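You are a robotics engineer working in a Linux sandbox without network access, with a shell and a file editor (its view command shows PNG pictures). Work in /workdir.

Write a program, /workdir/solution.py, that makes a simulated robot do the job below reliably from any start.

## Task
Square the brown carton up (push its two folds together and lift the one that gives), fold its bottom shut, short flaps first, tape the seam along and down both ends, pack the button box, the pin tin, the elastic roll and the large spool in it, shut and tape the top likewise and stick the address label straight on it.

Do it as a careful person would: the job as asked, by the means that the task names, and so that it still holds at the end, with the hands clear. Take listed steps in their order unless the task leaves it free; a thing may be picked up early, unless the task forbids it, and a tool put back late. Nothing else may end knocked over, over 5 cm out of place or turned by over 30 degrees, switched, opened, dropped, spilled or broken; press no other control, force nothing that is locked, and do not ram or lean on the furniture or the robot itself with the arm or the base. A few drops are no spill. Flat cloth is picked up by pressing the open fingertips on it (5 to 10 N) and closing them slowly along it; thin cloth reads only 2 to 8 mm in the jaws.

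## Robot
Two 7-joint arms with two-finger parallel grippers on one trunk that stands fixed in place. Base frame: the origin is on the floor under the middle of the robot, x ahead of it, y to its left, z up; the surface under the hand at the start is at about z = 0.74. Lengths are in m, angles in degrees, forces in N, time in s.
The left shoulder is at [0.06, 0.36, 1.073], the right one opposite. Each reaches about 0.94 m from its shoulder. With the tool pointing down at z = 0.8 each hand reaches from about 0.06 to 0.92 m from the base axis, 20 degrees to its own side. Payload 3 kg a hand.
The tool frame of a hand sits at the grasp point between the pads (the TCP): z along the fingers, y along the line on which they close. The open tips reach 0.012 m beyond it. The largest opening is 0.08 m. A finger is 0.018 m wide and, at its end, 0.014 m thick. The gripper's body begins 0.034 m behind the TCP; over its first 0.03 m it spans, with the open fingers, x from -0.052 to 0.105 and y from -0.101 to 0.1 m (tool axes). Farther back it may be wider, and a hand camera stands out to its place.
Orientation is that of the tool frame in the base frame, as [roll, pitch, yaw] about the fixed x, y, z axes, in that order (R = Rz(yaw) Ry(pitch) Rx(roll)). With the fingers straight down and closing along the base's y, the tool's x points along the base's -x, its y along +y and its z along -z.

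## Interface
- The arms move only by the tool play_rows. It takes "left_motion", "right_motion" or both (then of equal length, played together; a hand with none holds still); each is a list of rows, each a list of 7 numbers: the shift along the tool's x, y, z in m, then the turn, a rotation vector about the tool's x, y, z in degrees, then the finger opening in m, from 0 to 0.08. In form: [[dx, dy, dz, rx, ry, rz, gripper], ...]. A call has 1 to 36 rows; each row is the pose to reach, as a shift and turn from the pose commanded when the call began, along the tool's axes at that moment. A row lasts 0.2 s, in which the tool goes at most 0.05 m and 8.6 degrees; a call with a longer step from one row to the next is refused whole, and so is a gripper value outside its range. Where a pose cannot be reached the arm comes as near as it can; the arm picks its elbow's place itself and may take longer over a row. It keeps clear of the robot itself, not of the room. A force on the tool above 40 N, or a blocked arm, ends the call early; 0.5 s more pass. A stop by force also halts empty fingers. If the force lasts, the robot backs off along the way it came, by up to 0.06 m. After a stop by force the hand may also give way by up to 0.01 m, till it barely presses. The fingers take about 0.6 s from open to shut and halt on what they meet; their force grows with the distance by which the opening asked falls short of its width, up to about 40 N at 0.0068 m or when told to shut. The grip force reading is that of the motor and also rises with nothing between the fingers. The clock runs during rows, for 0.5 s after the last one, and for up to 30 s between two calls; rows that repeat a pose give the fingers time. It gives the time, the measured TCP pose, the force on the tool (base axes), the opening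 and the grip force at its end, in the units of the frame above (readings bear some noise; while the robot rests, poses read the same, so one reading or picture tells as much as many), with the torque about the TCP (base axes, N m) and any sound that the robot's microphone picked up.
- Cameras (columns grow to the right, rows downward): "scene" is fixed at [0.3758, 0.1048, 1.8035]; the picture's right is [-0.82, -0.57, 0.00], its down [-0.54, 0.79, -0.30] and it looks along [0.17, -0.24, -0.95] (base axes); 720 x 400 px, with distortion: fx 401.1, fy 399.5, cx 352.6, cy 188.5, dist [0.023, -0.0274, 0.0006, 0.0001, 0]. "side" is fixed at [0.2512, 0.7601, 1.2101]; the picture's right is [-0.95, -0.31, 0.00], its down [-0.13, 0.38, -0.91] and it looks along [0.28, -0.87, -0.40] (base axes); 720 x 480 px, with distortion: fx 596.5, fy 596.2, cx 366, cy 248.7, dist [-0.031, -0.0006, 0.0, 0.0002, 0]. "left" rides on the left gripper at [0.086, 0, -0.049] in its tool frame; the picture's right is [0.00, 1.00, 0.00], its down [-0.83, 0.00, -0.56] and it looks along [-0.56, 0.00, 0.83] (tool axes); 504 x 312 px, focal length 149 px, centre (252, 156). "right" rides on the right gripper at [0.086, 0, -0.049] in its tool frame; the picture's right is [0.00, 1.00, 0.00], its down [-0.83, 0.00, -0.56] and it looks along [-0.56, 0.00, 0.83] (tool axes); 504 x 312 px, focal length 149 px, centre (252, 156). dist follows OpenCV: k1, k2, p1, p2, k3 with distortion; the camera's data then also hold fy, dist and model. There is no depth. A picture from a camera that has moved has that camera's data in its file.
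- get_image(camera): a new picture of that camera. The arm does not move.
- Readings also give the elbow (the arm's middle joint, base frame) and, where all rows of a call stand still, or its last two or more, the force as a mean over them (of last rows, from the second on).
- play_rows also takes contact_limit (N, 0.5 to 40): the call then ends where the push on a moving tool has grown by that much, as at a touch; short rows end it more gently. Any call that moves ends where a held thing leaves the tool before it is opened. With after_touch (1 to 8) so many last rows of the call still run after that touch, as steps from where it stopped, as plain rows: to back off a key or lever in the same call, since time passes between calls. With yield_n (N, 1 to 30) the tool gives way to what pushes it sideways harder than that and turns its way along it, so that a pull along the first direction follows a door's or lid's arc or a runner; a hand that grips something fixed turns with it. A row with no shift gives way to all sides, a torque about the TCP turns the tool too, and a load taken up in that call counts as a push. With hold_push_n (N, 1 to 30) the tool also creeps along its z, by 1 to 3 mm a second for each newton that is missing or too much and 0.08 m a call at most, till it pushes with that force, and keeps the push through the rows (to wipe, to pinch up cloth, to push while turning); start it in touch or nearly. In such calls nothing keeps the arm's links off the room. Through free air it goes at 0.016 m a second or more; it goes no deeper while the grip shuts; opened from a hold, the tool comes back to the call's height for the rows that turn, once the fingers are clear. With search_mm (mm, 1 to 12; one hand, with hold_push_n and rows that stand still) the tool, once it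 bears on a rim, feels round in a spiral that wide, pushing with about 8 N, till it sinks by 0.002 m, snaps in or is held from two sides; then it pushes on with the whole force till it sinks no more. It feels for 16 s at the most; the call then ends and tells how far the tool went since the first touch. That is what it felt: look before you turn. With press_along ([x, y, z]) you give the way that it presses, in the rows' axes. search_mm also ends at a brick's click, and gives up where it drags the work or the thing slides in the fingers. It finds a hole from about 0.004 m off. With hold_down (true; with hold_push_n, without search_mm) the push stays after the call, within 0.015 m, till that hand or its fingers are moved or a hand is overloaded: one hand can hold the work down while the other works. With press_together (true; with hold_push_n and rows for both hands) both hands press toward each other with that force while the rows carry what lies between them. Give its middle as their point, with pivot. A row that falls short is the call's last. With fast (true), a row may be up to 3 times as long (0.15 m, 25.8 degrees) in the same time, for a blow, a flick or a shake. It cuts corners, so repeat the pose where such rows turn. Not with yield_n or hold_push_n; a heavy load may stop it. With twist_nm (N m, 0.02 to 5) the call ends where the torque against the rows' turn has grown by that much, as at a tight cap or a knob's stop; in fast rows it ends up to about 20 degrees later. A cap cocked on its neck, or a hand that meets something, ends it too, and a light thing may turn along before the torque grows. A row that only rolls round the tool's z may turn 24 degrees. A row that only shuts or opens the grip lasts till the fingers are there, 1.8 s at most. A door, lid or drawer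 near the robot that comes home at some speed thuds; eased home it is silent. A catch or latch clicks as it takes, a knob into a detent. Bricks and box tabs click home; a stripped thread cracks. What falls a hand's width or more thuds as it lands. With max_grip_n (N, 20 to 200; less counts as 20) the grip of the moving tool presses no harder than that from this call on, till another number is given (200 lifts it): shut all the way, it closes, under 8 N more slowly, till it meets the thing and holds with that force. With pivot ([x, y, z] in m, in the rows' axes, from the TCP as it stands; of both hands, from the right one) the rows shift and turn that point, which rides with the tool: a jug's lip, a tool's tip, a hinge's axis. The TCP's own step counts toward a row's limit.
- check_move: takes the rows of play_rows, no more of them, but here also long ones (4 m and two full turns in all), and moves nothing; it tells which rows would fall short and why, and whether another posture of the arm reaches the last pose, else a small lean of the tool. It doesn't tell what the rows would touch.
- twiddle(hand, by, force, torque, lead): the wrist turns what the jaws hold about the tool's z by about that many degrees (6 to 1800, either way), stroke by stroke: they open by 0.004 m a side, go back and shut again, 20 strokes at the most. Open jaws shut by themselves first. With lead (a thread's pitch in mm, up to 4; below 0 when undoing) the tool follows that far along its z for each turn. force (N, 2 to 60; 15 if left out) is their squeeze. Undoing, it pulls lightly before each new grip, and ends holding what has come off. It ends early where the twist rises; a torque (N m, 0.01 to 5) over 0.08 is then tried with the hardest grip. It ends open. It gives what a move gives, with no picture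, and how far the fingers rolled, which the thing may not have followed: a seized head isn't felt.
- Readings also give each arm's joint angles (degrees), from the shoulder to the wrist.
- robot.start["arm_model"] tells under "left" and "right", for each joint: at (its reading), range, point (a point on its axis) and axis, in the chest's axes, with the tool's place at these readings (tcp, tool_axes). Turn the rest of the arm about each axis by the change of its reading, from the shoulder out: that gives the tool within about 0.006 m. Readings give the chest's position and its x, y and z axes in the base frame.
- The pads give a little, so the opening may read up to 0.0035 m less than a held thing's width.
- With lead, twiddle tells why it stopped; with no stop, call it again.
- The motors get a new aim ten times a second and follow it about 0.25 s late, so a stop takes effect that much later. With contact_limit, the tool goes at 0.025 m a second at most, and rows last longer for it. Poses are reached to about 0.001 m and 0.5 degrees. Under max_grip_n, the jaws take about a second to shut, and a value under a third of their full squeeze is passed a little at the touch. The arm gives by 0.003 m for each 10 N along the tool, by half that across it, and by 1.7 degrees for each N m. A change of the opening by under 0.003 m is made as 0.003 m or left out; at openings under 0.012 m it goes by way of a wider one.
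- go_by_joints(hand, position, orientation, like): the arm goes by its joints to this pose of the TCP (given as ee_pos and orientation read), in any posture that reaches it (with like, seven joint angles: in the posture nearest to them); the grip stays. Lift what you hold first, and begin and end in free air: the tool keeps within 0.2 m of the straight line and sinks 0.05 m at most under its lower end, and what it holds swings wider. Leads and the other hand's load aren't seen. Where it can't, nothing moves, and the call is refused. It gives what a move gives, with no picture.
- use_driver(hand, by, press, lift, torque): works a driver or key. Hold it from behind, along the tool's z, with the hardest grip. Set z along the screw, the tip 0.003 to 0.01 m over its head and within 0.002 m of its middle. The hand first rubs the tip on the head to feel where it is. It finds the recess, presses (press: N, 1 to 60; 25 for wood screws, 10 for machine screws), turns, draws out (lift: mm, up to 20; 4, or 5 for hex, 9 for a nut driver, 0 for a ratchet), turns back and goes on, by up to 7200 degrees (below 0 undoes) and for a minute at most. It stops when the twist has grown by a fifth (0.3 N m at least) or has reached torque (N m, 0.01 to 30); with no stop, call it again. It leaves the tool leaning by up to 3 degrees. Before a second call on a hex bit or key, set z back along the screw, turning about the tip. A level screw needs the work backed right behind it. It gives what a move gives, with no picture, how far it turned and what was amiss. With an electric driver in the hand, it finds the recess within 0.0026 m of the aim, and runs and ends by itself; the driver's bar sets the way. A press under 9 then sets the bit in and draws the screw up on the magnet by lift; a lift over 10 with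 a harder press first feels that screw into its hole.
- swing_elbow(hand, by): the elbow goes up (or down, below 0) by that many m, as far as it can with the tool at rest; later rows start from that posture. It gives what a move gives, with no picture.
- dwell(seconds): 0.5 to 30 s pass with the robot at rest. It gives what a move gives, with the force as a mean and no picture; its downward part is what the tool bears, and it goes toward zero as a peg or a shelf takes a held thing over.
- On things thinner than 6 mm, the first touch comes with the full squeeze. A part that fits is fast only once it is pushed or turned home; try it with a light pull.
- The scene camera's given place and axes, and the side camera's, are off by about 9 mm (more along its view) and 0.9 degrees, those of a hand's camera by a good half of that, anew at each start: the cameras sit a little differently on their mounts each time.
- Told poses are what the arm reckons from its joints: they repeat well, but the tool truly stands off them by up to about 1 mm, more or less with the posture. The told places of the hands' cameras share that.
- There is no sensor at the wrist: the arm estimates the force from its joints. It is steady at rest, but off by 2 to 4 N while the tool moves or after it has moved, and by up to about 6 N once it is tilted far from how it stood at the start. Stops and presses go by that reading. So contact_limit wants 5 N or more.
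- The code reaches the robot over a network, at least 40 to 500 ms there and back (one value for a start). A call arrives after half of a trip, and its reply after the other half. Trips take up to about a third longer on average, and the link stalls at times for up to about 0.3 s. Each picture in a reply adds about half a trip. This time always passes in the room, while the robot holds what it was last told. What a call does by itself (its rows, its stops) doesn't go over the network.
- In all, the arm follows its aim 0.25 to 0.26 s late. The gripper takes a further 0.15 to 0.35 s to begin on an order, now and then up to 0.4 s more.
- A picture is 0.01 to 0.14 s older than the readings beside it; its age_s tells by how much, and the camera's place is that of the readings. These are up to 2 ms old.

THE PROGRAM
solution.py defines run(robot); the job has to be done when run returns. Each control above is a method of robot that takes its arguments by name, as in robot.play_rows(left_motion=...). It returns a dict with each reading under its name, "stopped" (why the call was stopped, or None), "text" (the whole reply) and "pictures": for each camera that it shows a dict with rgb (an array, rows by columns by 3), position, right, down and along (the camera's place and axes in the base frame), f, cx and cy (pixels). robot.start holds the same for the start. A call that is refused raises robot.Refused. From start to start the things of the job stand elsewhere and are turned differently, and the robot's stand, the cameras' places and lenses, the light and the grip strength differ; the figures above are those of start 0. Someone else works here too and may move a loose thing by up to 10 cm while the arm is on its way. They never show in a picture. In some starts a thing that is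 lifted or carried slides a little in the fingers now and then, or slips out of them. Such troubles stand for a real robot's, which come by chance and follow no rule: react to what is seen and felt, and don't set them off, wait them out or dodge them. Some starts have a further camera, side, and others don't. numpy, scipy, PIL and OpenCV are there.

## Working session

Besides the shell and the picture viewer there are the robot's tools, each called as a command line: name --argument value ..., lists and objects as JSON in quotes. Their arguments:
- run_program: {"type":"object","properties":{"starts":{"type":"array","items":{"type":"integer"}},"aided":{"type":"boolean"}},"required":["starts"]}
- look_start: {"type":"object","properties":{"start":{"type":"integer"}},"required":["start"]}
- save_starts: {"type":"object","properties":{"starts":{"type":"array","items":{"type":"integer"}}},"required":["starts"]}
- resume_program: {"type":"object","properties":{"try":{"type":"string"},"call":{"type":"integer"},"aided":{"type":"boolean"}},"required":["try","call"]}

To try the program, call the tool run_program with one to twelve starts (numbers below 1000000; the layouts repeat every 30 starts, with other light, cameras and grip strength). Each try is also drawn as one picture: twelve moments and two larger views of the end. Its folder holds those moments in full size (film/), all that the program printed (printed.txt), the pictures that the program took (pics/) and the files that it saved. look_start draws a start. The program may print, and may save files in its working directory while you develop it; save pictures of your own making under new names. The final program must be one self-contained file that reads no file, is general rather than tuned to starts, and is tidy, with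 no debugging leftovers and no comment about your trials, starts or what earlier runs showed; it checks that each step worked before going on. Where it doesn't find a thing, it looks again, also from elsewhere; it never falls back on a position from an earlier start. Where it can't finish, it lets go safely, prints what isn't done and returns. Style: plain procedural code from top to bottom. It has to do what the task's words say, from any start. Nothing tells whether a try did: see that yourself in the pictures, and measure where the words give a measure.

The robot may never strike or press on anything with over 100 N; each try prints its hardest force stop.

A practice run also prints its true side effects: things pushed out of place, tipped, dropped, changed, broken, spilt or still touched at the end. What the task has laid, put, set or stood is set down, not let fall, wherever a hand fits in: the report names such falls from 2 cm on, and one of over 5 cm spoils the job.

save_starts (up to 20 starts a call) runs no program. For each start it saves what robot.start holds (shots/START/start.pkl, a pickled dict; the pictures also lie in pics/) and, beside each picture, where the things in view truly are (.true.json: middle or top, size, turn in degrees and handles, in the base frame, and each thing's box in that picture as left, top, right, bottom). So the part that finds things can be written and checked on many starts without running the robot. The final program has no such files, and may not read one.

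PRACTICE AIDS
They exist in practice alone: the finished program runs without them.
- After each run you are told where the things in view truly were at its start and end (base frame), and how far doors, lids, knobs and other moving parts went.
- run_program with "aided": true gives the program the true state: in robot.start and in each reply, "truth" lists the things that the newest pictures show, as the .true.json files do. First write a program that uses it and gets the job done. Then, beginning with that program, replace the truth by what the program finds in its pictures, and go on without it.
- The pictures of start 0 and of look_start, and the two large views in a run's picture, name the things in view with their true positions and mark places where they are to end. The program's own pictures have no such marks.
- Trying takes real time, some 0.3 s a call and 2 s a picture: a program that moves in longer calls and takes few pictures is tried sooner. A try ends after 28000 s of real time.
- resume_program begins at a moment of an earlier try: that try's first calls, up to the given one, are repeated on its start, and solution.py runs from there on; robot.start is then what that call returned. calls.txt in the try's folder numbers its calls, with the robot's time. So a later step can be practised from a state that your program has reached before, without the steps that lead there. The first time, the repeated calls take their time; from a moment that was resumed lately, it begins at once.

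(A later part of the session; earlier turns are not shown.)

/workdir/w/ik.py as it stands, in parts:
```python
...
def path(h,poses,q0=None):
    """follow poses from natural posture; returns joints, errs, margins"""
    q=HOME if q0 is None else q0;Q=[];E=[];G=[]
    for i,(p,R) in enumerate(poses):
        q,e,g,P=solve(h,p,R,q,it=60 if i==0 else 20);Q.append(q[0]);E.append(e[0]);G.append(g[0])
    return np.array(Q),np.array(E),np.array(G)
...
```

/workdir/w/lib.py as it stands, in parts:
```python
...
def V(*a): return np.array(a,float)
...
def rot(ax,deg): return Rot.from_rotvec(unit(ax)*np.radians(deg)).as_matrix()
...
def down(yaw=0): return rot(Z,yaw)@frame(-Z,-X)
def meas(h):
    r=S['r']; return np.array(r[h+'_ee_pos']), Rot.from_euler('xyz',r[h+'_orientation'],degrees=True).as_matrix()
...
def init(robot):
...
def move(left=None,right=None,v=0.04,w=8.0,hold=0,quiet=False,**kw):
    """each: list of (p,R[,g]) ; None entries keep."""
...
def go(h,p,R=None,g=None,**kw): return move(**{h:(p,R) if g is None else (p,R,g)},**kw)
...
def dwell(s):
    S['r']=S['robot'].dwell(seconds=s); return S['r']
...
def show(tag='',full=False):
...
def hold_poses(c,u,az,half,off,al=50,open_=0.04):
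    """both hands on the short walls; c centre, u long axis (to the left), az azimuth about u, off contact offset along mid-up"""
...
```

View /tmp/m.png

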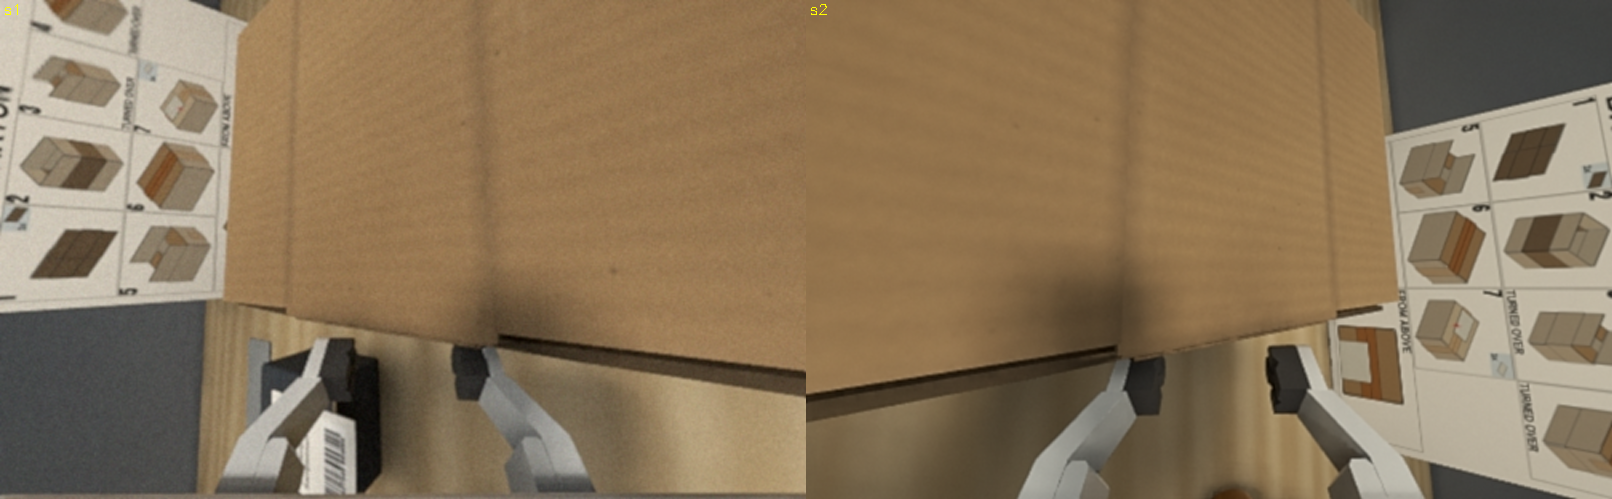

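```bash
cd /workdir; cat > solution.py <<'E'
import sys;sys.path.insert(0,'/workdir/w')
from lib import *
def run(robot):
    init(robot)
    top=0.887
    for name,R,g in(('flat',down(0),0.0),('tilt',rot(Y,-35)@down(0),0.0),('tilt2',rot(Y,30)@down(0),0.0)):
        print(name)
        tip=V(0.58,-0.245,top)
        lo=max((R@V(sx*0.009,0,0.012))[2]*-1 for sx in(1,-1))
        p=tip+V(0,0,lo)
        go('right',p+0.03*Z,R,g,quiet=True)
        go('right',p+0.002*Z,R,g,hold=2)
        go('right',p-0.007*Z,R,g,v=0.003,hold=3);show()
        for d in(0.005,0.01,0.02):
            go('right',p-0.007*Z+d*X,R,g,v=0.002,hold=3);show()
        go('right',p-0.007*Z,R,g,v=0.002,hold=3);show()
        go('right',p+0.03*Z,R,g,quiet=True)
E
```

```text
(no output)
```

resume_program --try "016_start0" --call 56 --aided true

```text
start 0: the program ran to its end; ended at 139 s after 24 calls; force stops 1, the hardest at 40 N; side effects: none; picture: runs/020_start0/film.png
truly, at the start (base frame, m): brown carton middle [0.58, -0.15, 0.742], turned -90.0 degrees; button box middle [0.453, 0.183, 0.76], turned -11.0 degrees; brown carton inside top [0.535, -0.15, 0.813], turned -90.0 degrees; pin tin middle [0.554, 0.158, 0.758], turned -19.0 degrees; elastic roll middle [0.474, 0.268, 0.76], turned -14.0 degrees; large spool middle [0.575, 0.244, 0.776], turned -14.0 degrees; address label middle [0.719, 0.07, 0.815], turned -90.0 degrees; notions board middle [0.514, 0.213, 0.744], turned -14.0 degrees; grey cardigan middle [0.745, 0.309, 0.768], its own corners (two of the hem, then the upper outer ends) [[0.753, 0.383, 0.743], [0.815, 0.23, 0.743], [0.744, 0.255, 0.745], [0.688, 0.311, 0.742]], the middle of its top edge [0.802, 0.337, 0.742], 16% lying open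; brown carton back top flap middle [0.666, -0.29, 0.751], turned to 0.0 degrees (shut 90.0, open 0.0); brown carton back wall middle [0.58, -0.29, 0.751], turned to 178.0 degrees (shut 90.0, open 0.0); brown carton back bottom flap middle [0.494, -0.29, 0.751], turned to 0.0 degrees (shut 90.0, open 0.0); label feeder middle [0.745, 0.07, 0.777], turned -90.0 degrees; brown carton front top flap middle [0.666, -0.15, 0.742], turned to 0.0 degrees (shut 90.0, open 0.0); brown carton left top flap middle [0.662, -0.12, 0.748], turned to 0.0 degrees (shut 90.0, open 0.0); brown carton left wall middle [0.58, -0.12, 0.748], turned to 2.0 degrees (shut 90.0, open 0.0)
truly, at the end (base frame, m): brown carton middle [0.597, -0.159, 0.742], turned -92.0 degrees; button box middle [0.453, 0.183, 0.76], turned -11.0 degrees; brown carton inside top [0.552, -0.157, 0.813], turned -92.0 degrees; pin tin middle [0.554, 0.158, 0.758], turned -19.0 degrees; elastic roll middle [0.474, 0.268, 0.76], turned -14.0 degrees; large spool middle [0.575, 0.244, 0.776], turned -14.0 degrees; address label middle [0.719, 0.071, 0.815], turned -90.0 degrees; brown carton back wall middle [0.596, -0.168, 0.885], turned to 94.0 degrees (shut 90.0, open 0.0); brown carton back bottom flap middle [0.51, -0.164, 0.884], turned to 1.5 degrees (shut 90.0, open 0.0); brown carton right wall middle [0.592, -0.265, 0.813], turned to 86.0 degrees (shut 90.0, open 0.0); brown carton back top flap middle [0.683, -0.172, 0.886], turned to -0.9 degrees (shut 90.0, open 0.0); brown carton right bottom flap middle [0.51, -0.262, 0.813], turned to -0.0 degrees (shut 90.0, open 0.0); brown carton left wall middle [0.601, -0.062, 0.814], turned to 86.0 degrees (shut 90.0, open 0.0); brown carton left bottom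 flap middle [0.519, -0.058, 0.814], turned to 0.0 degrees (shut 90.0, open 0.0); brown carton left top flap middle [0.683, -0.067, 0.814], turned to 2.4 degrees (shut 90.0, open 0.0); brown carton front bottom flap middle [0.51, -0.155, 0.742], turned to 0.7 degrees (shut 90.0, open 0.0)
truly, parts that move: brown carton back top flap turns from 90 (shut) to 0 (open) degrees: 0 at the start, -1.3 to 0 on the way, -0.9 at the end; brown carton back wall turns from 90 (shut) to 0 (open) degrees: 178 at the start, 83.2 to 178 on the way, 94 at the end; brown carton back bottom flap turns from 90 (shut) to 0 (open) degrees: 0 at the start, 0 to 2.8 on the way, 1.5 at the end; brown carton front top flap turns from 90 (shut) to 0 (open) degrees: 0 at the start, 0 to 3.2 on the way, 3.2 at the end; brown carton left top flap turns from 90 (shut) to 0 (open) degrees: 0 at the start, 0 to 2.6 on the way, 2.4 at the end; brown carton left wall turns from 90 (shut) to 0 (open) degrees: 2 at the start, 2 to 96.8 on the way, 86 at the end; brown carton right wall turns from 90 (shut) to 0 (open) degrees: 96.8 at the start, 86 to 96.8 on the way, 86 at the end; brown carton right top flap turns from 90 (shut) to 0 (open) degrees: -0 at the start, -0 to -0 on the way, -0 at the end
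 11]
TRUTH  C [0.587, -0.159, 0.743] yaw -91.0 tilt 1 Bb=0 Bf=2 Bl=0 Br=-0 Tb=-1 Tf=1 Tr=-0 Wb=92 Wl=88 Wr=88
tilt
t=111.4 R p=[ 0.5797 -0.2452  0.9031] err=1.0mm/0.1 F=[0.1 0.2 2.7] w=0.0 j=[  23   13  -19  132 -112   -1  119]
t=113.3 R p=[ 0.5795 -0.2448  0.9019] err=6.9mm/0.3 F=[-1.3 -0.2 22.9] w=0.0 j=[   9   13   -4  133 -112    2  117]
TRUTH  C [0.584, -0.16, 0.742] yaw -92.0 tilt 0 Bb=0 Bf=1 Bl=0 Br=-0 Tb=-1 Tr=-0 Wb=92 Wl=88 Wr=88
t=115.1 R p=[ 0.5819 -0.2446  0.9024] err=8.0mm/0.3 F=[-8.7 -1.3 22.6] w=0.0 j=[   5   13   -1  133 -110    2  114]
TRUTH  C [0.584, -0.16, 0.742] yaw -92.0 tilt 1 Bb=1 Bf=1 Bl=0 Br=-0 Tb=-1 Tf=1 Tr=-0 Wb=92 Wl=88 Wr=88
t=116.9 R p=[ 0.5863 -0.2443  0.9032] err=9.0mm/0.4 F=[-9.6 -0.3 25.7] w=0.0 j=[   6   13   -1  133 -108    2  112]
TRUTH  C [0.585, -0.16, 0.743] yaw -92.0 tilt 2 Bb=3 Bf=1 Bl=0 Br=-0 Tb=-1 Tf=2 Tr=-0 Wb=92 Wl=88 Wr=88
t=119.1 R p=[ 0.5959 -0.244   0.9027] err=8.8mm/0.3 F=[-10.    0.6  23.2] w=0.0 j=[   6   14   -2  131 -106    2  110]
TRUTH  C [0.597, -0.159, 0.743] yaw -92.0 tilt 1 Bb=2 Bf=1 Bl=0 Br=-0 Tb=-1 Tf=2 Tr=-0 Wb=92 Wl=88 Wr=88
t=122.4 R p=[ 0.5831 -0.2465  0.9045] err=10.1mm/0.8 F=[ 7.3 -0.3 25.9] w=0.0 j=[   4   12    0  133 -112    3  116]
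TRUTH  C [0.596, -0.159, 0.745] yaw -92.0 tilt 4 Bb=2 Bf=4 Bl=0 Br=-0 Tb=-1 Tf=1 Tr=-0 Wb=93 Wl=87 Wr=87
tilt2
t=127.2 R p=[ 0.5793 -0.2449  0.9028] err=1.3mm/0.3 F=[ 0.  -1.6 -0.3] w=0.0 j=[ -7  28  20 105  -3  78  14]
t=129.1 R p=[ 0.5798 -0.2444  0.9016] err=6.7mm/0.4 F=[-5.5 -2.2 20.2] w=0.0 j=[ -7  28  20 105  -3  78  14]
TRUTH  C [0.591, -0.159, 0.742] yaw -93.0 tilt 0 Bb=2 Bf=1 Bl=0 Br=-0 Tb=-1 Tr=-0 Wb=93 Wl=87 Wr=87
t=130.9 R p=[ 0.584  -0.2438  0.9027] err=8.0mm/0.4 F=[-8.3 -1.7 23.3] w=0.0 j=[ -7  29  20 104  -3  78  14]
TRUTH  C [0.592, -0.159, 0.743] yaw -93.0 tilt 1 Bb=2 Bf=1 Bl=0 Br=-0 Tb=-1 Tf=2 Tr=-0 Wb=93 Wl=87 Wr=87
t=132.7 R p=[ 0.5895 -0.2443  0.9043] err=9.4mm/0.5 F=[-8.1 -2.1 25.9] w=0.0 j=[ -7  30  20 102  -3  79  14]
TRUTH  C [0.593, -0.159, 0.744] yaw -93.0 tilt 3 Bb=2 Bf=1 Bl=0 Br=-0 Tb=-1 Tf=3 Tr=-0 Wb=93 Wl=87 Wr=87
t=134.9 R p=[ 0.6    -0.2441  0.9012] err=6.4mm/0.4 F=[-4.9 -3.  18.3] w=0.0 j=[ -6  31  20 100  -4  80  14]
TRUTH  C [0.607, -0.158, 0.742] yaw -91.0 tilt 0 Bb=2 Bf=1 Bl=0 Br=-0 Tb=-1 Tr=-0 Wb=93 Wl=87 Wr=87
t=138.1 R p=[ 0.585  -0.245   0.9053] err=11.5mm/1.1 F=[ 8.  -4.  22.5] w=0.0 j=[ -7  28  20 105  -3  77  14]
TRUTH  C [0.606, -0.158, 0.746] yaw -91.0 tilt 5 Bb=2 Bf=6 Bl=0 Br=-0 Tb=-1 Tr=-0 Wb=94 Wl=86 Wr=86
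```

```bash
cd /workdir; head -18 runs/020_start0/printed.txt
```

```text
restored state of t= 91.5 now 91.5
flat
t=95.8 R p=[ 0.5803 -0.245   0.8994] err=1.6mm/0.4 F=[-0.3 -1.2 -0.5] w=0.0 j=[ 17  12  -5 131   2  37  12]
t=97.6 R p=[ 0.5809 -0.244   0.8993] err=7.4mm/0.5 F=[-4.3 -0.1 17.7] w=0.0 j=[ 17  12  -5 131   2  36  12]
TRUTH  C [0.583, -0.16, 0.742] yaw -92.0 tilt 0 Bb=0 Bf=1 Bl=0 Br=-0 Tb=-1 Tr=-0 Wb=91 Wl=89 Wr=89
t=99.4 R p=[ 0.5854 -0.2438  0.9006] err=8.7mm/0.4 F=[-7.4  0.6 20.2] w=0.0 j=[ 17  13  -5 130   2  37  11]
TRUTH  C [0.584, -0.16, 0.743] yaw -92.0 tilt 1 Bb=0 Bf=1 Bl=0 Br=-0 Tb=-1 Tf=2 Tr=-0 Wb=91 Wl=89 Wr=89
t=101.2 R p=[ 0.5906 -0.2433  0.9019] err=10.1mm/0.4 F=[-8.6 -0.1 24.8] w=0.0 j=[ 17  14  -5 129   2  37  11]
TRUTH  C [0.585, -0.16, 0.744] yaw -92.0 tilt 3 Bb=0 Bf=1 Bl=0 Br=-0 Tb=-1 Tf=3 Tr=-0 Wb=90 Wl=90 Wr=90
t=103.2 R p=[ 0.6013 -0.2434  0.8996] err=7.9mm/0.4 F=[-2.4  1.   2.1] w=0.0 j=[ 17  15  -5 127   2  38  11]
   !! stopped in row 7 (right hand): the force on the tool passed its limit at 40 N (the readings are from after the stop); the commanded pose is now the measured one
TRUTH  C [0.598, -0.16, 0.742] yaw -89.0 tilt 0 Bb=0 Bf=1 Bl=0 Br=-0 Tb=-1 Tf=1 Tr=-0 Wb=91 Wl=89 Wr=89
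t=106.8 R p=[ 0.5838 -0.2447  0.9002] err=9.0mm/0.9 F=[ 5.7 -1.  18.5] w=0.0 j=[ 17  12  -5 131   2  36  11]
TRUTH  C [0.587, -0.159, 0.743] yaw -91.0 tilt 1 Bb=0 Bf=2 Bl=0 Br=-0 Tb=-1 Tf=1 Tr=-0 Wb=92 Wl=88 Wr=88
tilt
t=111.4 R p=[ 0.5797 -0.2452  0.9031] err=1.0mm/0.1 F=[0.1 0.2 2.7] w=0.0 j=[  23   13  -19  132 -112   -1  119]
t=113.3 R p=[ 0.5795 -0.2448  0.9019] err=6.9mm/0.3 F=[-1.3 -0.2 22.9] w=0.0 j=[   9   13   -4  133 -112    2  117]
TRUTH  C [0.584, -0.16, 0.742] yaw -92.0 tilt 0 Bb=0 Bf=1 Bl=0 Br=-0 Tb=-1 Tr=-0 Wb=92 Wl=88 Wr=88
```

```bash
cd /workdir; cat > solution.py <<'E'
import sys;sys.path.insert(0,'/workdir/w')
from lib import *
def run(robot):
    init(robot)
    c=V(0.583,-0.161,0.8135);u=rot(Z,-2)@Y;f=np.cross(u,Z)
    off=0.0*Z;a0=-33
    for g,half in((0.0,0.099),(0.04,0.099),(0.04,0.094)):
        print('TEST',g,half)
        move(**hold_poses(c,u,a0,0.11,off,open_=g),v=0.02,hold=3,quiet=True)
        move(**hold_poses(c,u,a0,half,off,open_=g),v=0.004,hold=3)
        move(**hold_poses(c+0.015*Z,u,a0,half,off,open_=g),v=0.004,hold=3);show()
        move(**hold_poses(c,u,a0,half,off,open_=g),v=0.004,hold=1,quiet=True);show()
        move(**hold_poses(c,u,a0,0.11,off,open_=g),v=0.02,quiet=True)
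E
```

```text
(no output)
```

resume_program --try "018_start0" --call 60 --aided true

```text
start 0: the program ran to its end; ended at 125 s after 15 calls; force stops 0; side effects: none; picture: runs/021_start0/film.png
truly, at the start (base frame, m): brown carton middle [0.58, -0.15, 0.742], turned -90.0 degrees; button box middle [0.453, 0.183, 0.76], turned -11.0 degrees; brown carton inside top [0.535, -0.15, 0.813], turned -90.0 degrees; pin tin middle [0.554, 0.158, 0.758], turned -19.0 degrees; elastic roll middle [0.474, 0.268, 0.76], turned -14.0 degrees; large spool middle [0.575, 0.244, 0.776], turned -14.0 degrees; address label middle [0.719, 0.07, 0.815], turned -90.0 degrees; notions board middle [0.514, 0.213, 0.744], turned -14.0 degrees; grey cardigan middle [0.745, 0.309, 0.768], its own corners (two of the hem, then the upper outer ends) [[0.753, 0.383, 0.743], [0.815, 0.23, 0.743], [0.744, 0.255, 0.745], [0.688, 0.311, 0.742]], the middle of its top edge [0.802, 0.337, 0.742], 16% lying open; brown carton back top flap middle [0.666, -0.29, 0.751], turned to 0.0 degrees (shut 90.0, open 0.0); brown carton back wall middle [0.58, -0.29, 0.751], turned to 178.0 degrees (shut 90.0, open 0.0); brown carton back bottom flap middle [0.494, -0.29, 0.751], turned to 0.0 degrees (shut 90.0, open 0.0); label feeder middle [0.745, 0.07, 0.777], turned -90.0 degrees; brown carton front top flap middle [0.666, -0.15, 0.742], turned to 0.0 degrees (shut 90.0, open 0.0); brown carton left top flap middle [0.662, -0.12, 0.748], turned to 0.0 degrees (shut 90.0, open 0.0); brown carton left wall middle [0.58, -0.12, 0.748], turned to 2.0 degrees (shut 90.0, open 0.0)
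truly, at the end (base frame, m): brown carton middle [0.59, -0.15, 0.742], turned -87.0 degrees; button box middle [0.453, 0.183, 0.76], turned -11.0 degrees; brown carton inside top [0.545, -0.152, 0.813], turned -87.0 degrees; pin tin middle [0.554, 0.158, 0.758], turned -19.0 degrees; elastic roll middle [0.474, 0.268, 0.76], turned -14.0 degrees; large spool middle [0.575, 0.244, 0.776], turned -14.0 degrees; address label middle [0.719, 0.071, 0.815], turned -90.0 degrees; brown carton left wall middle [0.586, -0.058, 0.813], turned to 81.9 degrees (shut 90.0, open 0.0); brown carton right wall middle [0.595, -0.262, 0.813], turned to 81.9 degrees (shut 90.0, open 0.0); brown carton right bottom flap middle [0.513, -0.266, 0.813], turned to -0.0 degrees (shut 90.0, open 0.0); brown carton left top flap middle [0.668, -0.056, 0.813], turned to 2.5 degrees (shut 90.0, open 0.0); brown carton left bottom flap middle [0.503, -0.062, 0.813], turned to 0.0 degrees (shut 90.0, open 0.0); brown carton right top flap middle [0.678, -0.258, 0.813], turned to -0.0 degrees (shut 90.0, open 0.0); brown carton back wall middle [0.591, -0.17, 0.884], turned to 98.1 degrees (shut 90.0, open 0.0); brown carton back bottom flap middle [0.505, -0.174, 0.883], turned to 1.1 degrees (shut 90.0, open 0.0); brown carton front top flap middle [0.676, -0.146, 0.742], turned to 0.2 degrees (shut 90.0, open 0.0)
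truly, parts that move: brown carton back top flap turns from 90 (shut) to 0 (open) degrees: 0 at the start, -1.3 to 0 on the way, -1.3 at the end; brown carton back wall turns from 90 (shut) to 0 (open) degrees: 178 at the start, 83.2 to 178 on the way, 98.1 at the end; brown carton back bottom flap turns from 90 (shut) to 0 (open) degrees: 0 at the start, 0 to 1.1 on the way, 1.1 at the end; brown carton front top flap turns from 90 (shut) to 0 (open) degrees: 0 at the start, 0 to 0.2 on the way, 0.2 at the end; brown carton left top flap turns from 90 (shut) to 0 (open) degrees: 0 at the start, 0 to 2.6 on the way, 2.5 at the end; brown carton left wall turns from 90 (shut) to 0 (open) degrees: 2 at the start, 2 to 96.8 on the way, 81.9 at the end; brown carton right wall turns from 90 (shut) to 0 (open) degrees: 96.8 at the start, 77.7 to 96.8 on the way, 81.9 at the end; brown carton right top flap turns from 90 (shut) to 0 (open) degrees: -0 at the start, -0 to -0 on the way, -0 at the end
restored state of t= 100.7 now 100.7
TEST 0.0 0.099
t=104.1 L p=[ 0.5854 -0.0421  0.8147] err=5.6mm/0.5 F=[-1.2  8.9  2.2] w=0.0 j=[ 32  38   7 108 130  18 -14]
t=104.1 R p=[ 0.5772 -0.2783  0.817 ] err=3.9mm/0.3 F=[-0.3 -5.9  3.2] w=0.0 j=[ 15  23 -13 135 109  44 -15]
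t=106.2 L p=[ 0.5854 -0.0422  0.8304] err=5.3mm/0.5 F=[-1.5  8.8  0.5] w=0.0 j=[ 31  36   8 109 128  17 -12]
t=106.2 R p=[ 0.577  -0.2786  0.8317] err=4.1mm/0.3 F=[-0.8 -5.1  4.6] w=0.0 j=[ 15  21 -13 136 107  43 -13]
TRUTH  C [0.584, -0.158, 0.742] yaw -92.0 tilt 0 Bb=0 Bl=0 Br=-0 Tb=-1 Tl=3 Tr=-0 Wb=92 Wl=88 Wr=88
TRUTH  C [0.584, -0.158, 0.742] yaw -91.0 tilt 0 Bb=0 Bf=1 Bl=0 Br=-0 Tl=3 Tr=-0 Wb=92 Wl=88 Wr=88
TEST 0.04 0.099
t=112.5 L p=[ 0.5856 -0.0423  0.8154] err=5.2mm/0.5 F=[0.  7.8 2.3] w=0.0401 j=[ 32  37   7 108 130  18 -14]
t=112.5 R p=[ 0.5773 -0.2786  0.8163] err=4.1mm/0.3 F=[ 0.1 -4.6  1.7] w=0.0401 j=[ 15  23 -12 135 109  44 -15]
t=114.5 L p=[ 0.586  -0.0421  0.8303] err=5.5mm/0.5 F=[-0.5  8.8  0.2] w=0.0401 j=[ 31  36   8 109 128  17 -12]
t=114.5 R p=[ 0.5772 -0.2783  0.8314] err=3.8mm/0.4 F=[ 0.  -6.2  2. ] w=0.0401 j=[ 15  21 -12 136 107  42 -13]
TRUTH  C [0.584, -0.158, 0.742] yaw -91.0 tilt 0 Bb=0 Bl=0 Br=-0 Tb=-1 Tl=3 Tr=-0 Wb=92 Wl=88 Wr=88
TRUTH  C [0.585, -0.158, 0.742] yaw -91.0 tilt 0 Bb=0 Bf=1 Bl=0 Br=-0 Tl=3 Tr=-0 Wb=92 Wl=88 Wr=88
TEST 0.04 0.094
t=120.4 L p=[ 0.5858 -0.0421  0.8146] err=10.5mm/0.8 F=[-1.8 17.   2.7] w=0.0401 j=[ 32  38   7 108 130  18 -14]
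t=120.4 R p=[ 0.5773 -0.278   0.8162] err=8.5mm/0.7 F=[ -0.2 -13.2   2.9] w=0.0401 j=[ 14  23 -12 135 109  43 -15]
t=122.4 L p=[ 0.5857 -0.0442  0.8305] err=8.3mm/0.8 F=[-1.6 13.4  2.1] w=0.0401 j=[ 31  36   8 108 128  16 -12]
t=122.4 R p=[ 0.5773 -0.2771  0.8323] err=7.7mm/0.7 F=[  0.4 -12.4   3.2] w=0.0401 j=[ 15  21 -12 136 107  42 -13]
TRUTH  C [0.587, -0.154, 0.755] yaw -89.0 tilt 7 Bb=1 Bl=0 Br=-0 Tf=0 Tl=2 Tr=-0 Wb=102 Wl=78 Wr=78
TRUTH  C [0.588, -0.154, 0.747] yaw -89.0 tilt 3 Bb=1 Bf=2 Bl=0 Br=-0 Tf=0 Tl=2 Tr=-0 Wb=98 Wl=82 Wr=82
```

```bash
cd /workdir; cat > solution.py <<'E'
import sys;sys.path.insert(0,'/workdir/w')
from lib import *
def run(robot):
    init(robot)
    c=V(0.583,-0.161,0.8135);u=rot(Z,-2)@Y;f=np.cross(u,Z)
    off=0.01*Z;a0=0
    for al,g,half in((40,0.04,0.0995),(30,0.04,0.0995),(58,0.04,0.0995)):
        print('TEST',al,g,half)
        move(**hold_poses(c,u,a0,0.112,off,al,open_=g),v=0.02,hold=3,quiet=True)
        move(**hold_poses(c,u,a0,half,off,al,open_=g),v=0.004,hold=3)
        move(**hold_poses(c+0.015*Z,u,a0,half,off,al,open_=g),v=0.004,hold=3);show()
        dwell(2);show()
        move(**hold_poses(c,u,a0,half,off,al,open_=g),v=0.004,hold=1,quiet=True);show()
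        move(**hold_poses(c,u,a0,0.112,off,al,open_=g),v=0.02,quiet=True)
E
```

```text
(no output)
```

resume_program --try "018_start0" --call 60 --aided true

```text
start 0: the program ran to its end; ended at 134 s after 18 calls; force stops 0; side effects: none; picture: runs/022_start0/film.png
truly, at the start (base frame, m): brown carton middle [0.58, -0.15, 0.742], turned -90.0 degrees; button box middle [0.453, 0.183, 0.76], turned -11.0 degrees; brown carton inside top [0.535, -0.15, 0.813], turned -90.0 degrees; pin tin middle [0.554, 0.158, 0.758], turned -19.0 degrees; elastic roll middle [0.474, 0.268, 0.76], turned -14.0 degrees; large spool middle [0.575, 0.244, 0.776], turned -14.0 degrees; address label middle [0.719, 0.07, 0.815], turned -90.0 degrees; notions board middle [0.514, 0.213, 0.744], turned -14.0 degrees; grey cardigan middle [0.745, 0.309, 0.768], its own corners (two of the hem, then the upper outer ends) [[0.753, 0.383, 0.743], [0.815, 0.23, 0.743], [0.744, 0.255, 0.745], [0.688, 0.311, 0.742]], the middle of its top edge [0.802, 0.337, 0.742], 16% lying open; brown carton back top flap middle [0.666, -0.29, 0.751], turned to 0.0 degrees (shut 90.0, open 0.0); brown carton back wall middle [0.58, -0.29, 0.751], turned to 178.0 degrees (shut 90.0, open 0.0); brown carton back bottom flap middle [0.494, -0.29, 0.751], turned to 0.0 degrees (shut 90.0, open 0.0); label feeder middle [0.745, 0.07, 0.777], turned -90.0 degrees; brown carton front top flap middle [0.666, -0.15, 0.742], turned to 0.0 degrees (shut 90.0, open 0.0); brown carton left top flap middle [0.662, -0.12, 0.748], turned to 0.0 degrees (shut 90.0, open 0.0); brown carton left wall middle [0.58, -0.12, 0.748], turned to 2.0 degrees (shut 90.0, open 0.0)
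truly, at the end (base frame, m): brown carton middle [0.583, -0.156, 0.742], turned -92.0 degrees; button box middle [0.453, 0.183, 0.76], turned -11.0 degrees; pin tin middle [0.554, 0.158, 0.758], turned -19.0 degrees; elastic roll middle [0.474, 0.268, 0.76], turned -14.0 degrees; large spool middle [0.575, 0.244, 0.776], turned -14.0 degrees; address label middle [0.719, 0.071, 0.815], turned -90.0 degrees; brown carton left wall middle [0.586, -0.058, 0.814], turned to 87.0 degrees (shut 90.0, open 0.0); brown carton right wall middle [0.579, -0.262, 0.814], turned to 87.0 degrees (shut 90.0, open 0.0); brown carton left bottom flap middle [0.504, -0.055, 0.814], turned to 0.0 degrees (shut 90.0, open 0.0); brown carton right top flap middle [0.661, -0.265, 0.813], turned to -0.0 degrees (shut 90.0, open 0.0); brown carton left top flap middle [0.669, -0.063, 0.814], turned to 2.5 degrees (shut 90.0, open 0.0); brown carton right bottom flap middle [0.497, -0.259, 0.813], turned to -0.0 degrees (shut 90.0, open 0.0); brown carton back wall middle [0.583, -0.164, 0.885], turned to 93.0 degrees (shut 90.0, open 0.0); brown carton back top flap middle [0.669, -0.167, 0.886], turned to -1.2 degrees (shut 90.0, open 0.0); brown carton back bottom flap middle [0.496, -0.16, 0.885], turned to 0.0 degrees (shut 90.0, open 0.0); brown carton front bottom flap middle [0.497, -0.153, 0.742], turned to 1.1 degrees (shut 90.0, open 0.0)
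truly, parts that move: brown carton back top flap turns from 90 (shut) to 0 (open) degrees: 0 at the start, -1.3 to 0 on the way, -1.2 at the end; brown carton back wall turns from 90 (shut) to 0 (open) degrees: 178 at the start, 91.4 to 178 on the way, 93 at the end; brown carton back bottom flap turns from 90 (shut) to 0 (open) degrees: 0 at the start, 0 to 0 on the way, 0 at the end; brown carton front top flap turns from 90 (shut) to 0 (open) degrees: 0 at the start, 0 to 0.2 on the way, 0.2 at the end; brown carton left top flap turns from 90 (shut) to 0 (open) degrees: 0 at the start, 0 to 2.6 on the way, 2.5 at the end; brown carton left wall turns from 90 (shut) to 0 (open) degrees: 2 at the start, 2 to 88.6 on the way, 87 at the end; brown carton right wall turns from 90 (shut) to 0 (open) degrees: 88.6 at the start, 87 to 88.6 on the way, 87 at the end; brown carton left bottom flap turns from 90 (shut) to 0 (open) degrees: 0 at the start, 0 to 0 on the way, 0 at the end
restored state of t= 100.7 now 100.7
TEST 40 0.04 0.0995
t=104.9 L p=[ 0.5877 -0.0422  0.8237] err=4.5mm/0.5 F=[-1.3  9.1  2.6] w=0.0401 j=[ 20  38  12 108  78  37  49]
t=104.9 R p=[ 0.5789 -0.2794  0.8249] err=4.0mm/0.5 F=[ 0.2 -5.8  2.3] w=0.0401 j=[ 11  28 -15 125  73  61  32]
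t=107.0 L p=[ 0.588  -0.042   0.8389] err=4.7mm/0.5 F=[0.  6.7 1.2] w=0.0401 j=[ 20  36  12 109  77  37  51]
t=107.0 R p=[ 0.579  -0.2792  0.8392] err=3.8mm/0.5 F=[ 0.5 -5.7  3.9] w=0.0401 j=[ 11  26 -16 126  72  61  33]
TRUTH  C [0.583, -0.158, 0.742] yaw -92.0 tilt 0 Bb=0 Bl=0 Br=-0 Tb=-1 Tf=0 Tl=3 Tr=-0 Wb=92 Wl=88 Wr=88
TRUTH  C [0.583, -0.158, 0.742] yaw -92.0 tilt 0 Bb=0 Bl=0 Br=-0 Tb=-1 Tf=0 Tl=3 Tr=-0 Wb=92 Wl=88 Wr=88
TRUTH  C [0.583, -0.158, 0.742] yaw -92.0 tilt 0 Bb=0 Bf=1 Bl=0 Br=-0 Tb=-1 Tl=3 Tr=-0 Wb=92 Wl=88 Wr=88
TEST 30 0.04 0.0995
t=115.7 L p=[ 0.5878 -0.0424  0.8208] err=4.4mm/0.5 F=[-1.3  9.4  2.8] w=0.0401 j=[ 15  41  15 108  87  43  39]
t=115.7 R p=[ 0.5799 -0.2795  0.8221] err=4.3mm/0.4 F=[-0.4 -5.8  2.6] w=0.0401 j=[  6  32 -13 123  76  70  28]
t=117.7 L p=[ 0.5875 -0.0423  0.8363] err=4.4mm/0.5 F=[0.3 9.1 1.2] w=0.0401 j=[ 15  39  16 109  86  43  40]
t=117.7 R p=[ 0.5791 -0.2795  0.8371] err=4.2mm/0.5 F=[-0.1 -7.1  2.4] w=0.0401 j=[  6  29 -14 124  75  71  29]
TRUTH  C [0.583, -0.157, 0.742] yaw -92.0 tilt 0 Bb=0 Bl=0 Br=-0 Tb=-1 Tf=0 Tl=3 Tr=-0 Wb=92 Wl=88 Wr=88
TRUTH  C [0.583, -0.157, 0.742] yaw -92.0 tilt 0 Bb=0 Bl=0 Br=-0 Tb=-1 Tf=0 Tl=2 Tr=-0 Wb=92 Wl=88 Wr=88
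TRUTH  C [0.583, -0.157, 0.742] yaw -92.0 tilt 0 Bb=0 Bl=0 Br=-0 Tb=-1 Tf=0 Tl=2 Tr=-0 Wb=93 Wl=87 Wr=87
TEST 58 0.04 0.0995
t=126.8 L p=[ 0.5877 -0.0431  0.8281] err=4.6mm/0.6 F=[0.  7.7 2.2] w=0.0401 j=[ 32  36   3 108  56  30  75]
t=126.8 R p=[ 0.5795 -0.278   0.8291] err=3.6mm/0.2 F=[ 0.1 -6.9  1.9] w=0.0401 j=[ 21  24 -18 128  63  45  44]
t=128.8 L p=[ 0.5876 -0.0435  0.8432] err=4.2mm/0.6 F=[ 0.7  8.7 -0.2] w=0.0401 j=[ 33  34   2 109  55  31  76]
t=128.8 R p=[ 0.5794 -0.2783  0.844 ] err=3.9mm/0.2 F=[ 0.9 -6.6  1.2] w=0.0401 j=[ 21  22 -19 129  61  46  46]
TRUTH  C [0.583, -0.157, 0.743] yaw -92.0 tilt 1 Bb=0 Bl=0 Br=-0 Tb=-1 Tf=0 Tl=2 Tr=-0 Wb=93 Wl=87 Wr=87
TRUTH  C [0.583, -0.157, 0.743] yaw -92.0 tilt 1 Bb=0 Bl=0 Br=-0 Tb=-1 Tf=0 Tl=2 Tr=-0 Wb=93 Wl=87 Wr=87
TRUTH  C [0.583, -0.157, 0.742] yaw -92.0 tilt 0 Bb=0 Bl=0 Br=-0 Tb=-1 Tf=0 Tl=2 Tr=-0 Wb=93 Wl=87 Wr=87
```

```bash
cd /workdir; cat > solution.py <<'E'
import sys;sys.path.insert(0,'/workdir/w')
from lib import *
def run(robot):
    init(robot)
    top=0.887
    for name,R,g in(('flat',down(0),0.0),('flat open',down(0),0.02),('tilt2',rot(Y,30)@down(0),0.0),('tilt2 open',rot(Y,30)@down(0),0.02),('tilt 50',rot(Y,50)@down(0),0.0)):
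        print(name)
        tip=V(0.57,-0.2,top)
        lo=max((R@V(sx*0.009,0,0.012))[2]*-1 for sx in(1,-1))
        p=tip+V(0,0,lo)
        go('right',p+0.02*Z,R,g,quiet=True)
        go('right',p+0.002*Z,R,g,hold=2,quiet=True)
        go('right',p-0.002*Z,R,g,v=0.003,hold=3);show()
        go('right',p-0.002*Z+0.01*X,R,g,v=0.002,hold=3);show()
        go('right',p-0.002*Z,R,g,v=0.002,hold=3,quiet=True)
        go('right',p+0.02*Z,R,g,quiet=True)
E
```

```text
(no output)
```

resume_program --try "016_start0" --call 56 --aided true

```text
start 0: the program ran to its end; ended at 140 s after 30 calls; force stops 0; side effects: none; picture: runs/023_start0/film.png
truly, at the start (base frame, m): brown carton middle [0.58, -0.15, 0.742], turned -90.0 degrees; button box middle [0.453, 0.183, 0.76], turned -11.0 degrees; brown carton inside top [0.535, -0.15, 0.813], turned -90.0 degrees; pin tin middle [0.554, 0.158, 0.758], turned -19.0 degrees; elastic roll middle [0.474, 0.268, 0.76], turned -14.0 degrees; large spool middle [0.575, 0.244, 0.776], turned -14.0 degrees; address label middle [0.719, 0.07, 0.815], turned -90.0 degrees; notions board middle [0.514, 0.213, 0.744], turned -14.0 degrees; grey cardigan middle [0.745, 0.309, 0.768], its own corners (two of the hem, then the upper outer ends) [[0.753, 0.383, 0.743], [0.815, 0.23, 0.743], [0.744, 0.255, 0.745], [0.688, 0.311, 0.742]], the middle of its top edge [0.802, 0.337, 0.742], 16% lying open; brown carton back top flap middle [0.666, -0.29, 0.751], turned to 0.0 degrees (shut 90.0, open 0.0); brown carton back wall middle [0.58, -0.29, 0.751], turned to 178.0 degrees (shut 90.0, open 0.0); brown carton back bottom flap middle [0.494, -0.29, 0.751], turned to 0.0 degrees (shut 90.0, open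 0.0); label feeder middle [0.745, 0.07, 0.777], turned -90.0 degrees; brown carton front top flap middle [0.666, -0.15, 0.742], turned to 0.0 degrees (shut 90.0, open 0.0); brown carton left top flap middle [0.662, -0.12, 0.748], turned to 0.0 degrees (shut 90.0, open 0.0); brown carton left wall middle [0.58, -0.12, 0.748], turned to 2.0 degrees (shut 90.0, open 0.0)
truly, at the end (base frame, m): brown carton middle [0.614, -0.158, 0.742], turned -93.0 degrees; button box middle [0.453, 0.183, 0.76], turned -11.0 degrees; brown carton inside top [0.569, -0.156, 0.813], turned -93.0 degrees; pin tin middle [0.554, 0.158, 0.758], turned -19.0 degrees; elastic roll middle [0.474, 0.268, 0.76], turned -14.0 degrees; large spool middle [0.575, 0.244, 0.776], turned -14.0 degrees; address label middle [0.719, 0.071, 0.815], turned -90.0 degrees; brown carton back wall middle [0.612, -0.191, 0.882], turned to 103.6 degrees (shut 90.0, open 0.0); brown carton back bottom flap middle [0.526, -0.186, 0.882], turned to 0.0 degrees (shut 90.0, open 0.0); brown carton back top flap middle [0.698, -0.196, 0.882], turned to -1.0 degrees (shut 90.0, open 0.0); brown carton right wall middle [0.607, -0.276, 0.811], turned to 76.4 degrees (shut 90.0, open 0.0); brown carton right bottom flap middle [0.525, -0.272, 0.811], turned to -0.0 degrees (shut 90.0, open 0.0); brown carton left wall middle [0.618, -0.073, 0.812], turned to 76.4 degrees (shut 90.0, open 0.0); brown carton left bottom flap middle [0.536, -0.069, 0.812], turned to 0.0 degrees (shut 90.0, open 0.0); brown carton front bottom flap middle [0.527, -0.154, 0.742], turned to 1.0 degrees (shut 90.0, open 0.0); brown carton left top flap middle [0.7, -0.079, 0.812], turned to 2.5 degrees (shut 90.0, open 0.0)
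truly, parts that move: brown carton back top flap turns from 90 (shut) to 0 (open) degrees: 0 at the start, -1.3 to 0 on the way, -1 at the end; brown carton back wall turns from 90 (shut) to 0 (open) degrees: 178 at the start, 83.2 to 178 on the way, 103.6 at the end; brown carton back bottom flap turns from 90 (shut) to 0 (open) degrees: 0 at the start, 0 to 0 on the way, 0 at the end; brown carton front top flap turns from 90 (shut) to 0 (open) degrees: 0 at the start, 0 to 0.2 on the way, 0.2 at the end; brown carton left top flap turns from 90 (shut) to 0 (open) degrees: 0 at the start, 0 to 2.6 on the way, 2.5 at the end; brown carton left wall turns from 90 (shut) to 0 (open) degrees: 2 at the start, 2 to 96.8 on the way, 76.4 at the end; brown carton right wall turns from 90 (shut) to 0 (open) degrees: 96.8 at the start, 76.4 to 96.8 on the way, 76.4 at the end; brown carton right top flap turns from 90 (shut) to 0 (open) degrees: -0 at the start, -0 to -0 on the way, -0 at the end
restored state of t= 91.5 now 91.5
flat
t=97.4 R p=[ 0.5705 -0.1991  0.8992] err=2.4mm/0.4 F=[-2.6 -2.4  8.1] w=0.0 j=[ 20  13  -2 130   1  37  17]
TRUTH  C [0.583, -0.159, 0.742] yaw -92.0 tilt 0 Bb=0 Bf=1 Bl=0 Br=-0 Tb=-1 Tr=-0 Wb=91 Wl=89 Wr=89
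t=99.6 R p=[ 0.5809 -0.1995  0.8993] err=2.5mm/0.4 F=[-2.6 -1.1  8.2] w=0.0 j=[ 20  14  -2 128   1  37  17]
TRUTH  C [0.593, -0.159, 0.742] yaw -92.0 tilt 0 Bb=0 Bf=1 Bl=0 Br=-0 Tb=-1 Tr=-0 Wb=91 Wl=89 Wr=89
flat open
t=106.5 R p=[ 0.5708 -0.1994  0.8992] err=2.4mm/0.4 F=[-2.6 -1.7  9.6] w=0.0201 j=[ 20  13  -2 130   1  37  17]
TRUTH  C [0.59, -0.16, 0.742] yaw -92.0 tilt 0 Bb=0 Bf=1 Bl=0 Br=-0 Tb=-1 Tl=3 Tr=-0 Wb=92 Wl=88 Wr=88
t=108.7 R p=[ 0.58   -0.1996  0.8991] err=2.1mm/0.4 F=[-4.   0.4  9.4] w=0.0201 j=[ 20  14  -2 129   1  37  17]
TRUTH  C [0.599, -0.159, 0.742] yaw -92.0 tilt 0 Bb=0 Bf=1 Bl=0 Br=-0 Tb=-1 Tr=-0 Wb=92 Wl=88 Wr=88
tilt2
t=116.2 R p=[ 0.5704 -0.1991  0.9021] err=2.4mm/0.4 F=[-1.9 -2.9  8.2] w=0.0 j=[ 16  27  -1 105   8  77  11]
TRUTH  C [0.598, -0.159, 0.742] yaw -93.0 tilt 0 Bb=0 Bf=1 Bl=0 Br=-0 Tb=-1 Tr=-0 Wb=92 Wl=88 Wr=88
t=118.4 R p=[ 0.5797 -0.1994  0.902 ] err=2.2mm/0.4 F=[-4.9 -3.   8. ] w=0.0 j=[ 16  28  -1 103   8  78  11]
TRUTH  C [0.607, -0.159, 0.742] yaw -92.0 tilt 0 Bb=0 Bf=1 Bl=0 Br=-0 Tb=-1 Tr=-0 Wb=93 Wl=87 Wr=87
tilt2 open
t=125.5 R p=[ 0.5704 -0.1994  0.902 ] err=2.2mm/0.5 F=[-1.7 -1.3  5.9] w=0.0201 j=[ 16  26  -1 105   8  77  11]
TRUTH  C [0.605, -0.159, 0.742] yaw -93.0 tilt 0 Bb=0 Bf=1 Bl=0 Br=-0 Tb=-1 Tr=-0 Wb=93 Wl=87 Wr=87
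t=127.8 R p=[ 0.5802 -0.1991  0.902 ] err=2.3mm/0.5 F=[-2.6 -2.   6.3] w=0.0201 j=[ 15  28  -1 103   8  78  11]
TRUTH  C [0.615, -0.158, 0.742] yaw -92.0 tilt 0 Bb=0 Bf=1 Bl=0 Br=-0 Tb=-1 Tr=-0 Wb=93 Wl=87 Wr=87
tilt 50
t=135.0 R p=[ 0.5703 -0.1997  0.8986] err=1.1mm/0.5 F=[-0.4 -2.6 -0.3] w=0.0 j=[ 14  41  -1  85  11 103  10]
TRUTH  C [0.614, -0.158, 0.742] yaw -93.0 tilt 0 Bb=0 Bf=1 Bl=0 Br=-0 Tb=-1 Tr=-0 Wb=103 Wl=77 Wr=77
t=137.2 R p=[ 0.58   -0.1998  0.8984] err=1.2mm/0.5 F=[ 0.2 -2.2  0.2] w=0.0 j=[ 14  43  -1  82  11 104  10]
TRUTH  C [0.614, -0.158, 0.742] yaw -93.0 tilt 0 Bb=0 Bf=1 Bl=0 Br=-0 Tb=-1 Tr=-0 Wb=104 Wl=76 Wr=76
```

```bash
cd /workdir; cat > solution.py <<'E'
import sys;sys.path.insert(0,'/workdir/w')
from lib import *
def run(robot):
    init(robot)
    go('left',V(0.58,0.1,0.95),down(0),0.0,quiet=True)
    for name,p,R in(('left wall',V(0.58,-0.12,0.762),down(0)),('back wall',V(0.58,-0.29,0.765),down(0)),('back wall tilt',V(0.58,-0.29,0.768),rot(Y,40)@down(0)),('table',V(0.58,0.02,0.752),down(0))):
        print(name)
        if name=='table': go('left',V(0.58,0.3,0.95),quiet=True);go('right',V(0.58,0.0,0.85),down(0),quiet=True)
        go('right',p+0.03*Z,R,0.0,quiet=True)
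        go('right',p-0.02*Z,R,0.0,v=0.004,contact_limit=6,quiet=True)
        p=meas('right')[0]
        go('right',p-0.007*Z,v=0.003,hold=3)
        for d in(0.015,0.0,-0.015,0):
            go('right',p-0.007*Z+d*X,v=0.003,hold=3);show()
        go('right',p+0.03*Z,quiet=True)
E
```

```text
(no output)
```

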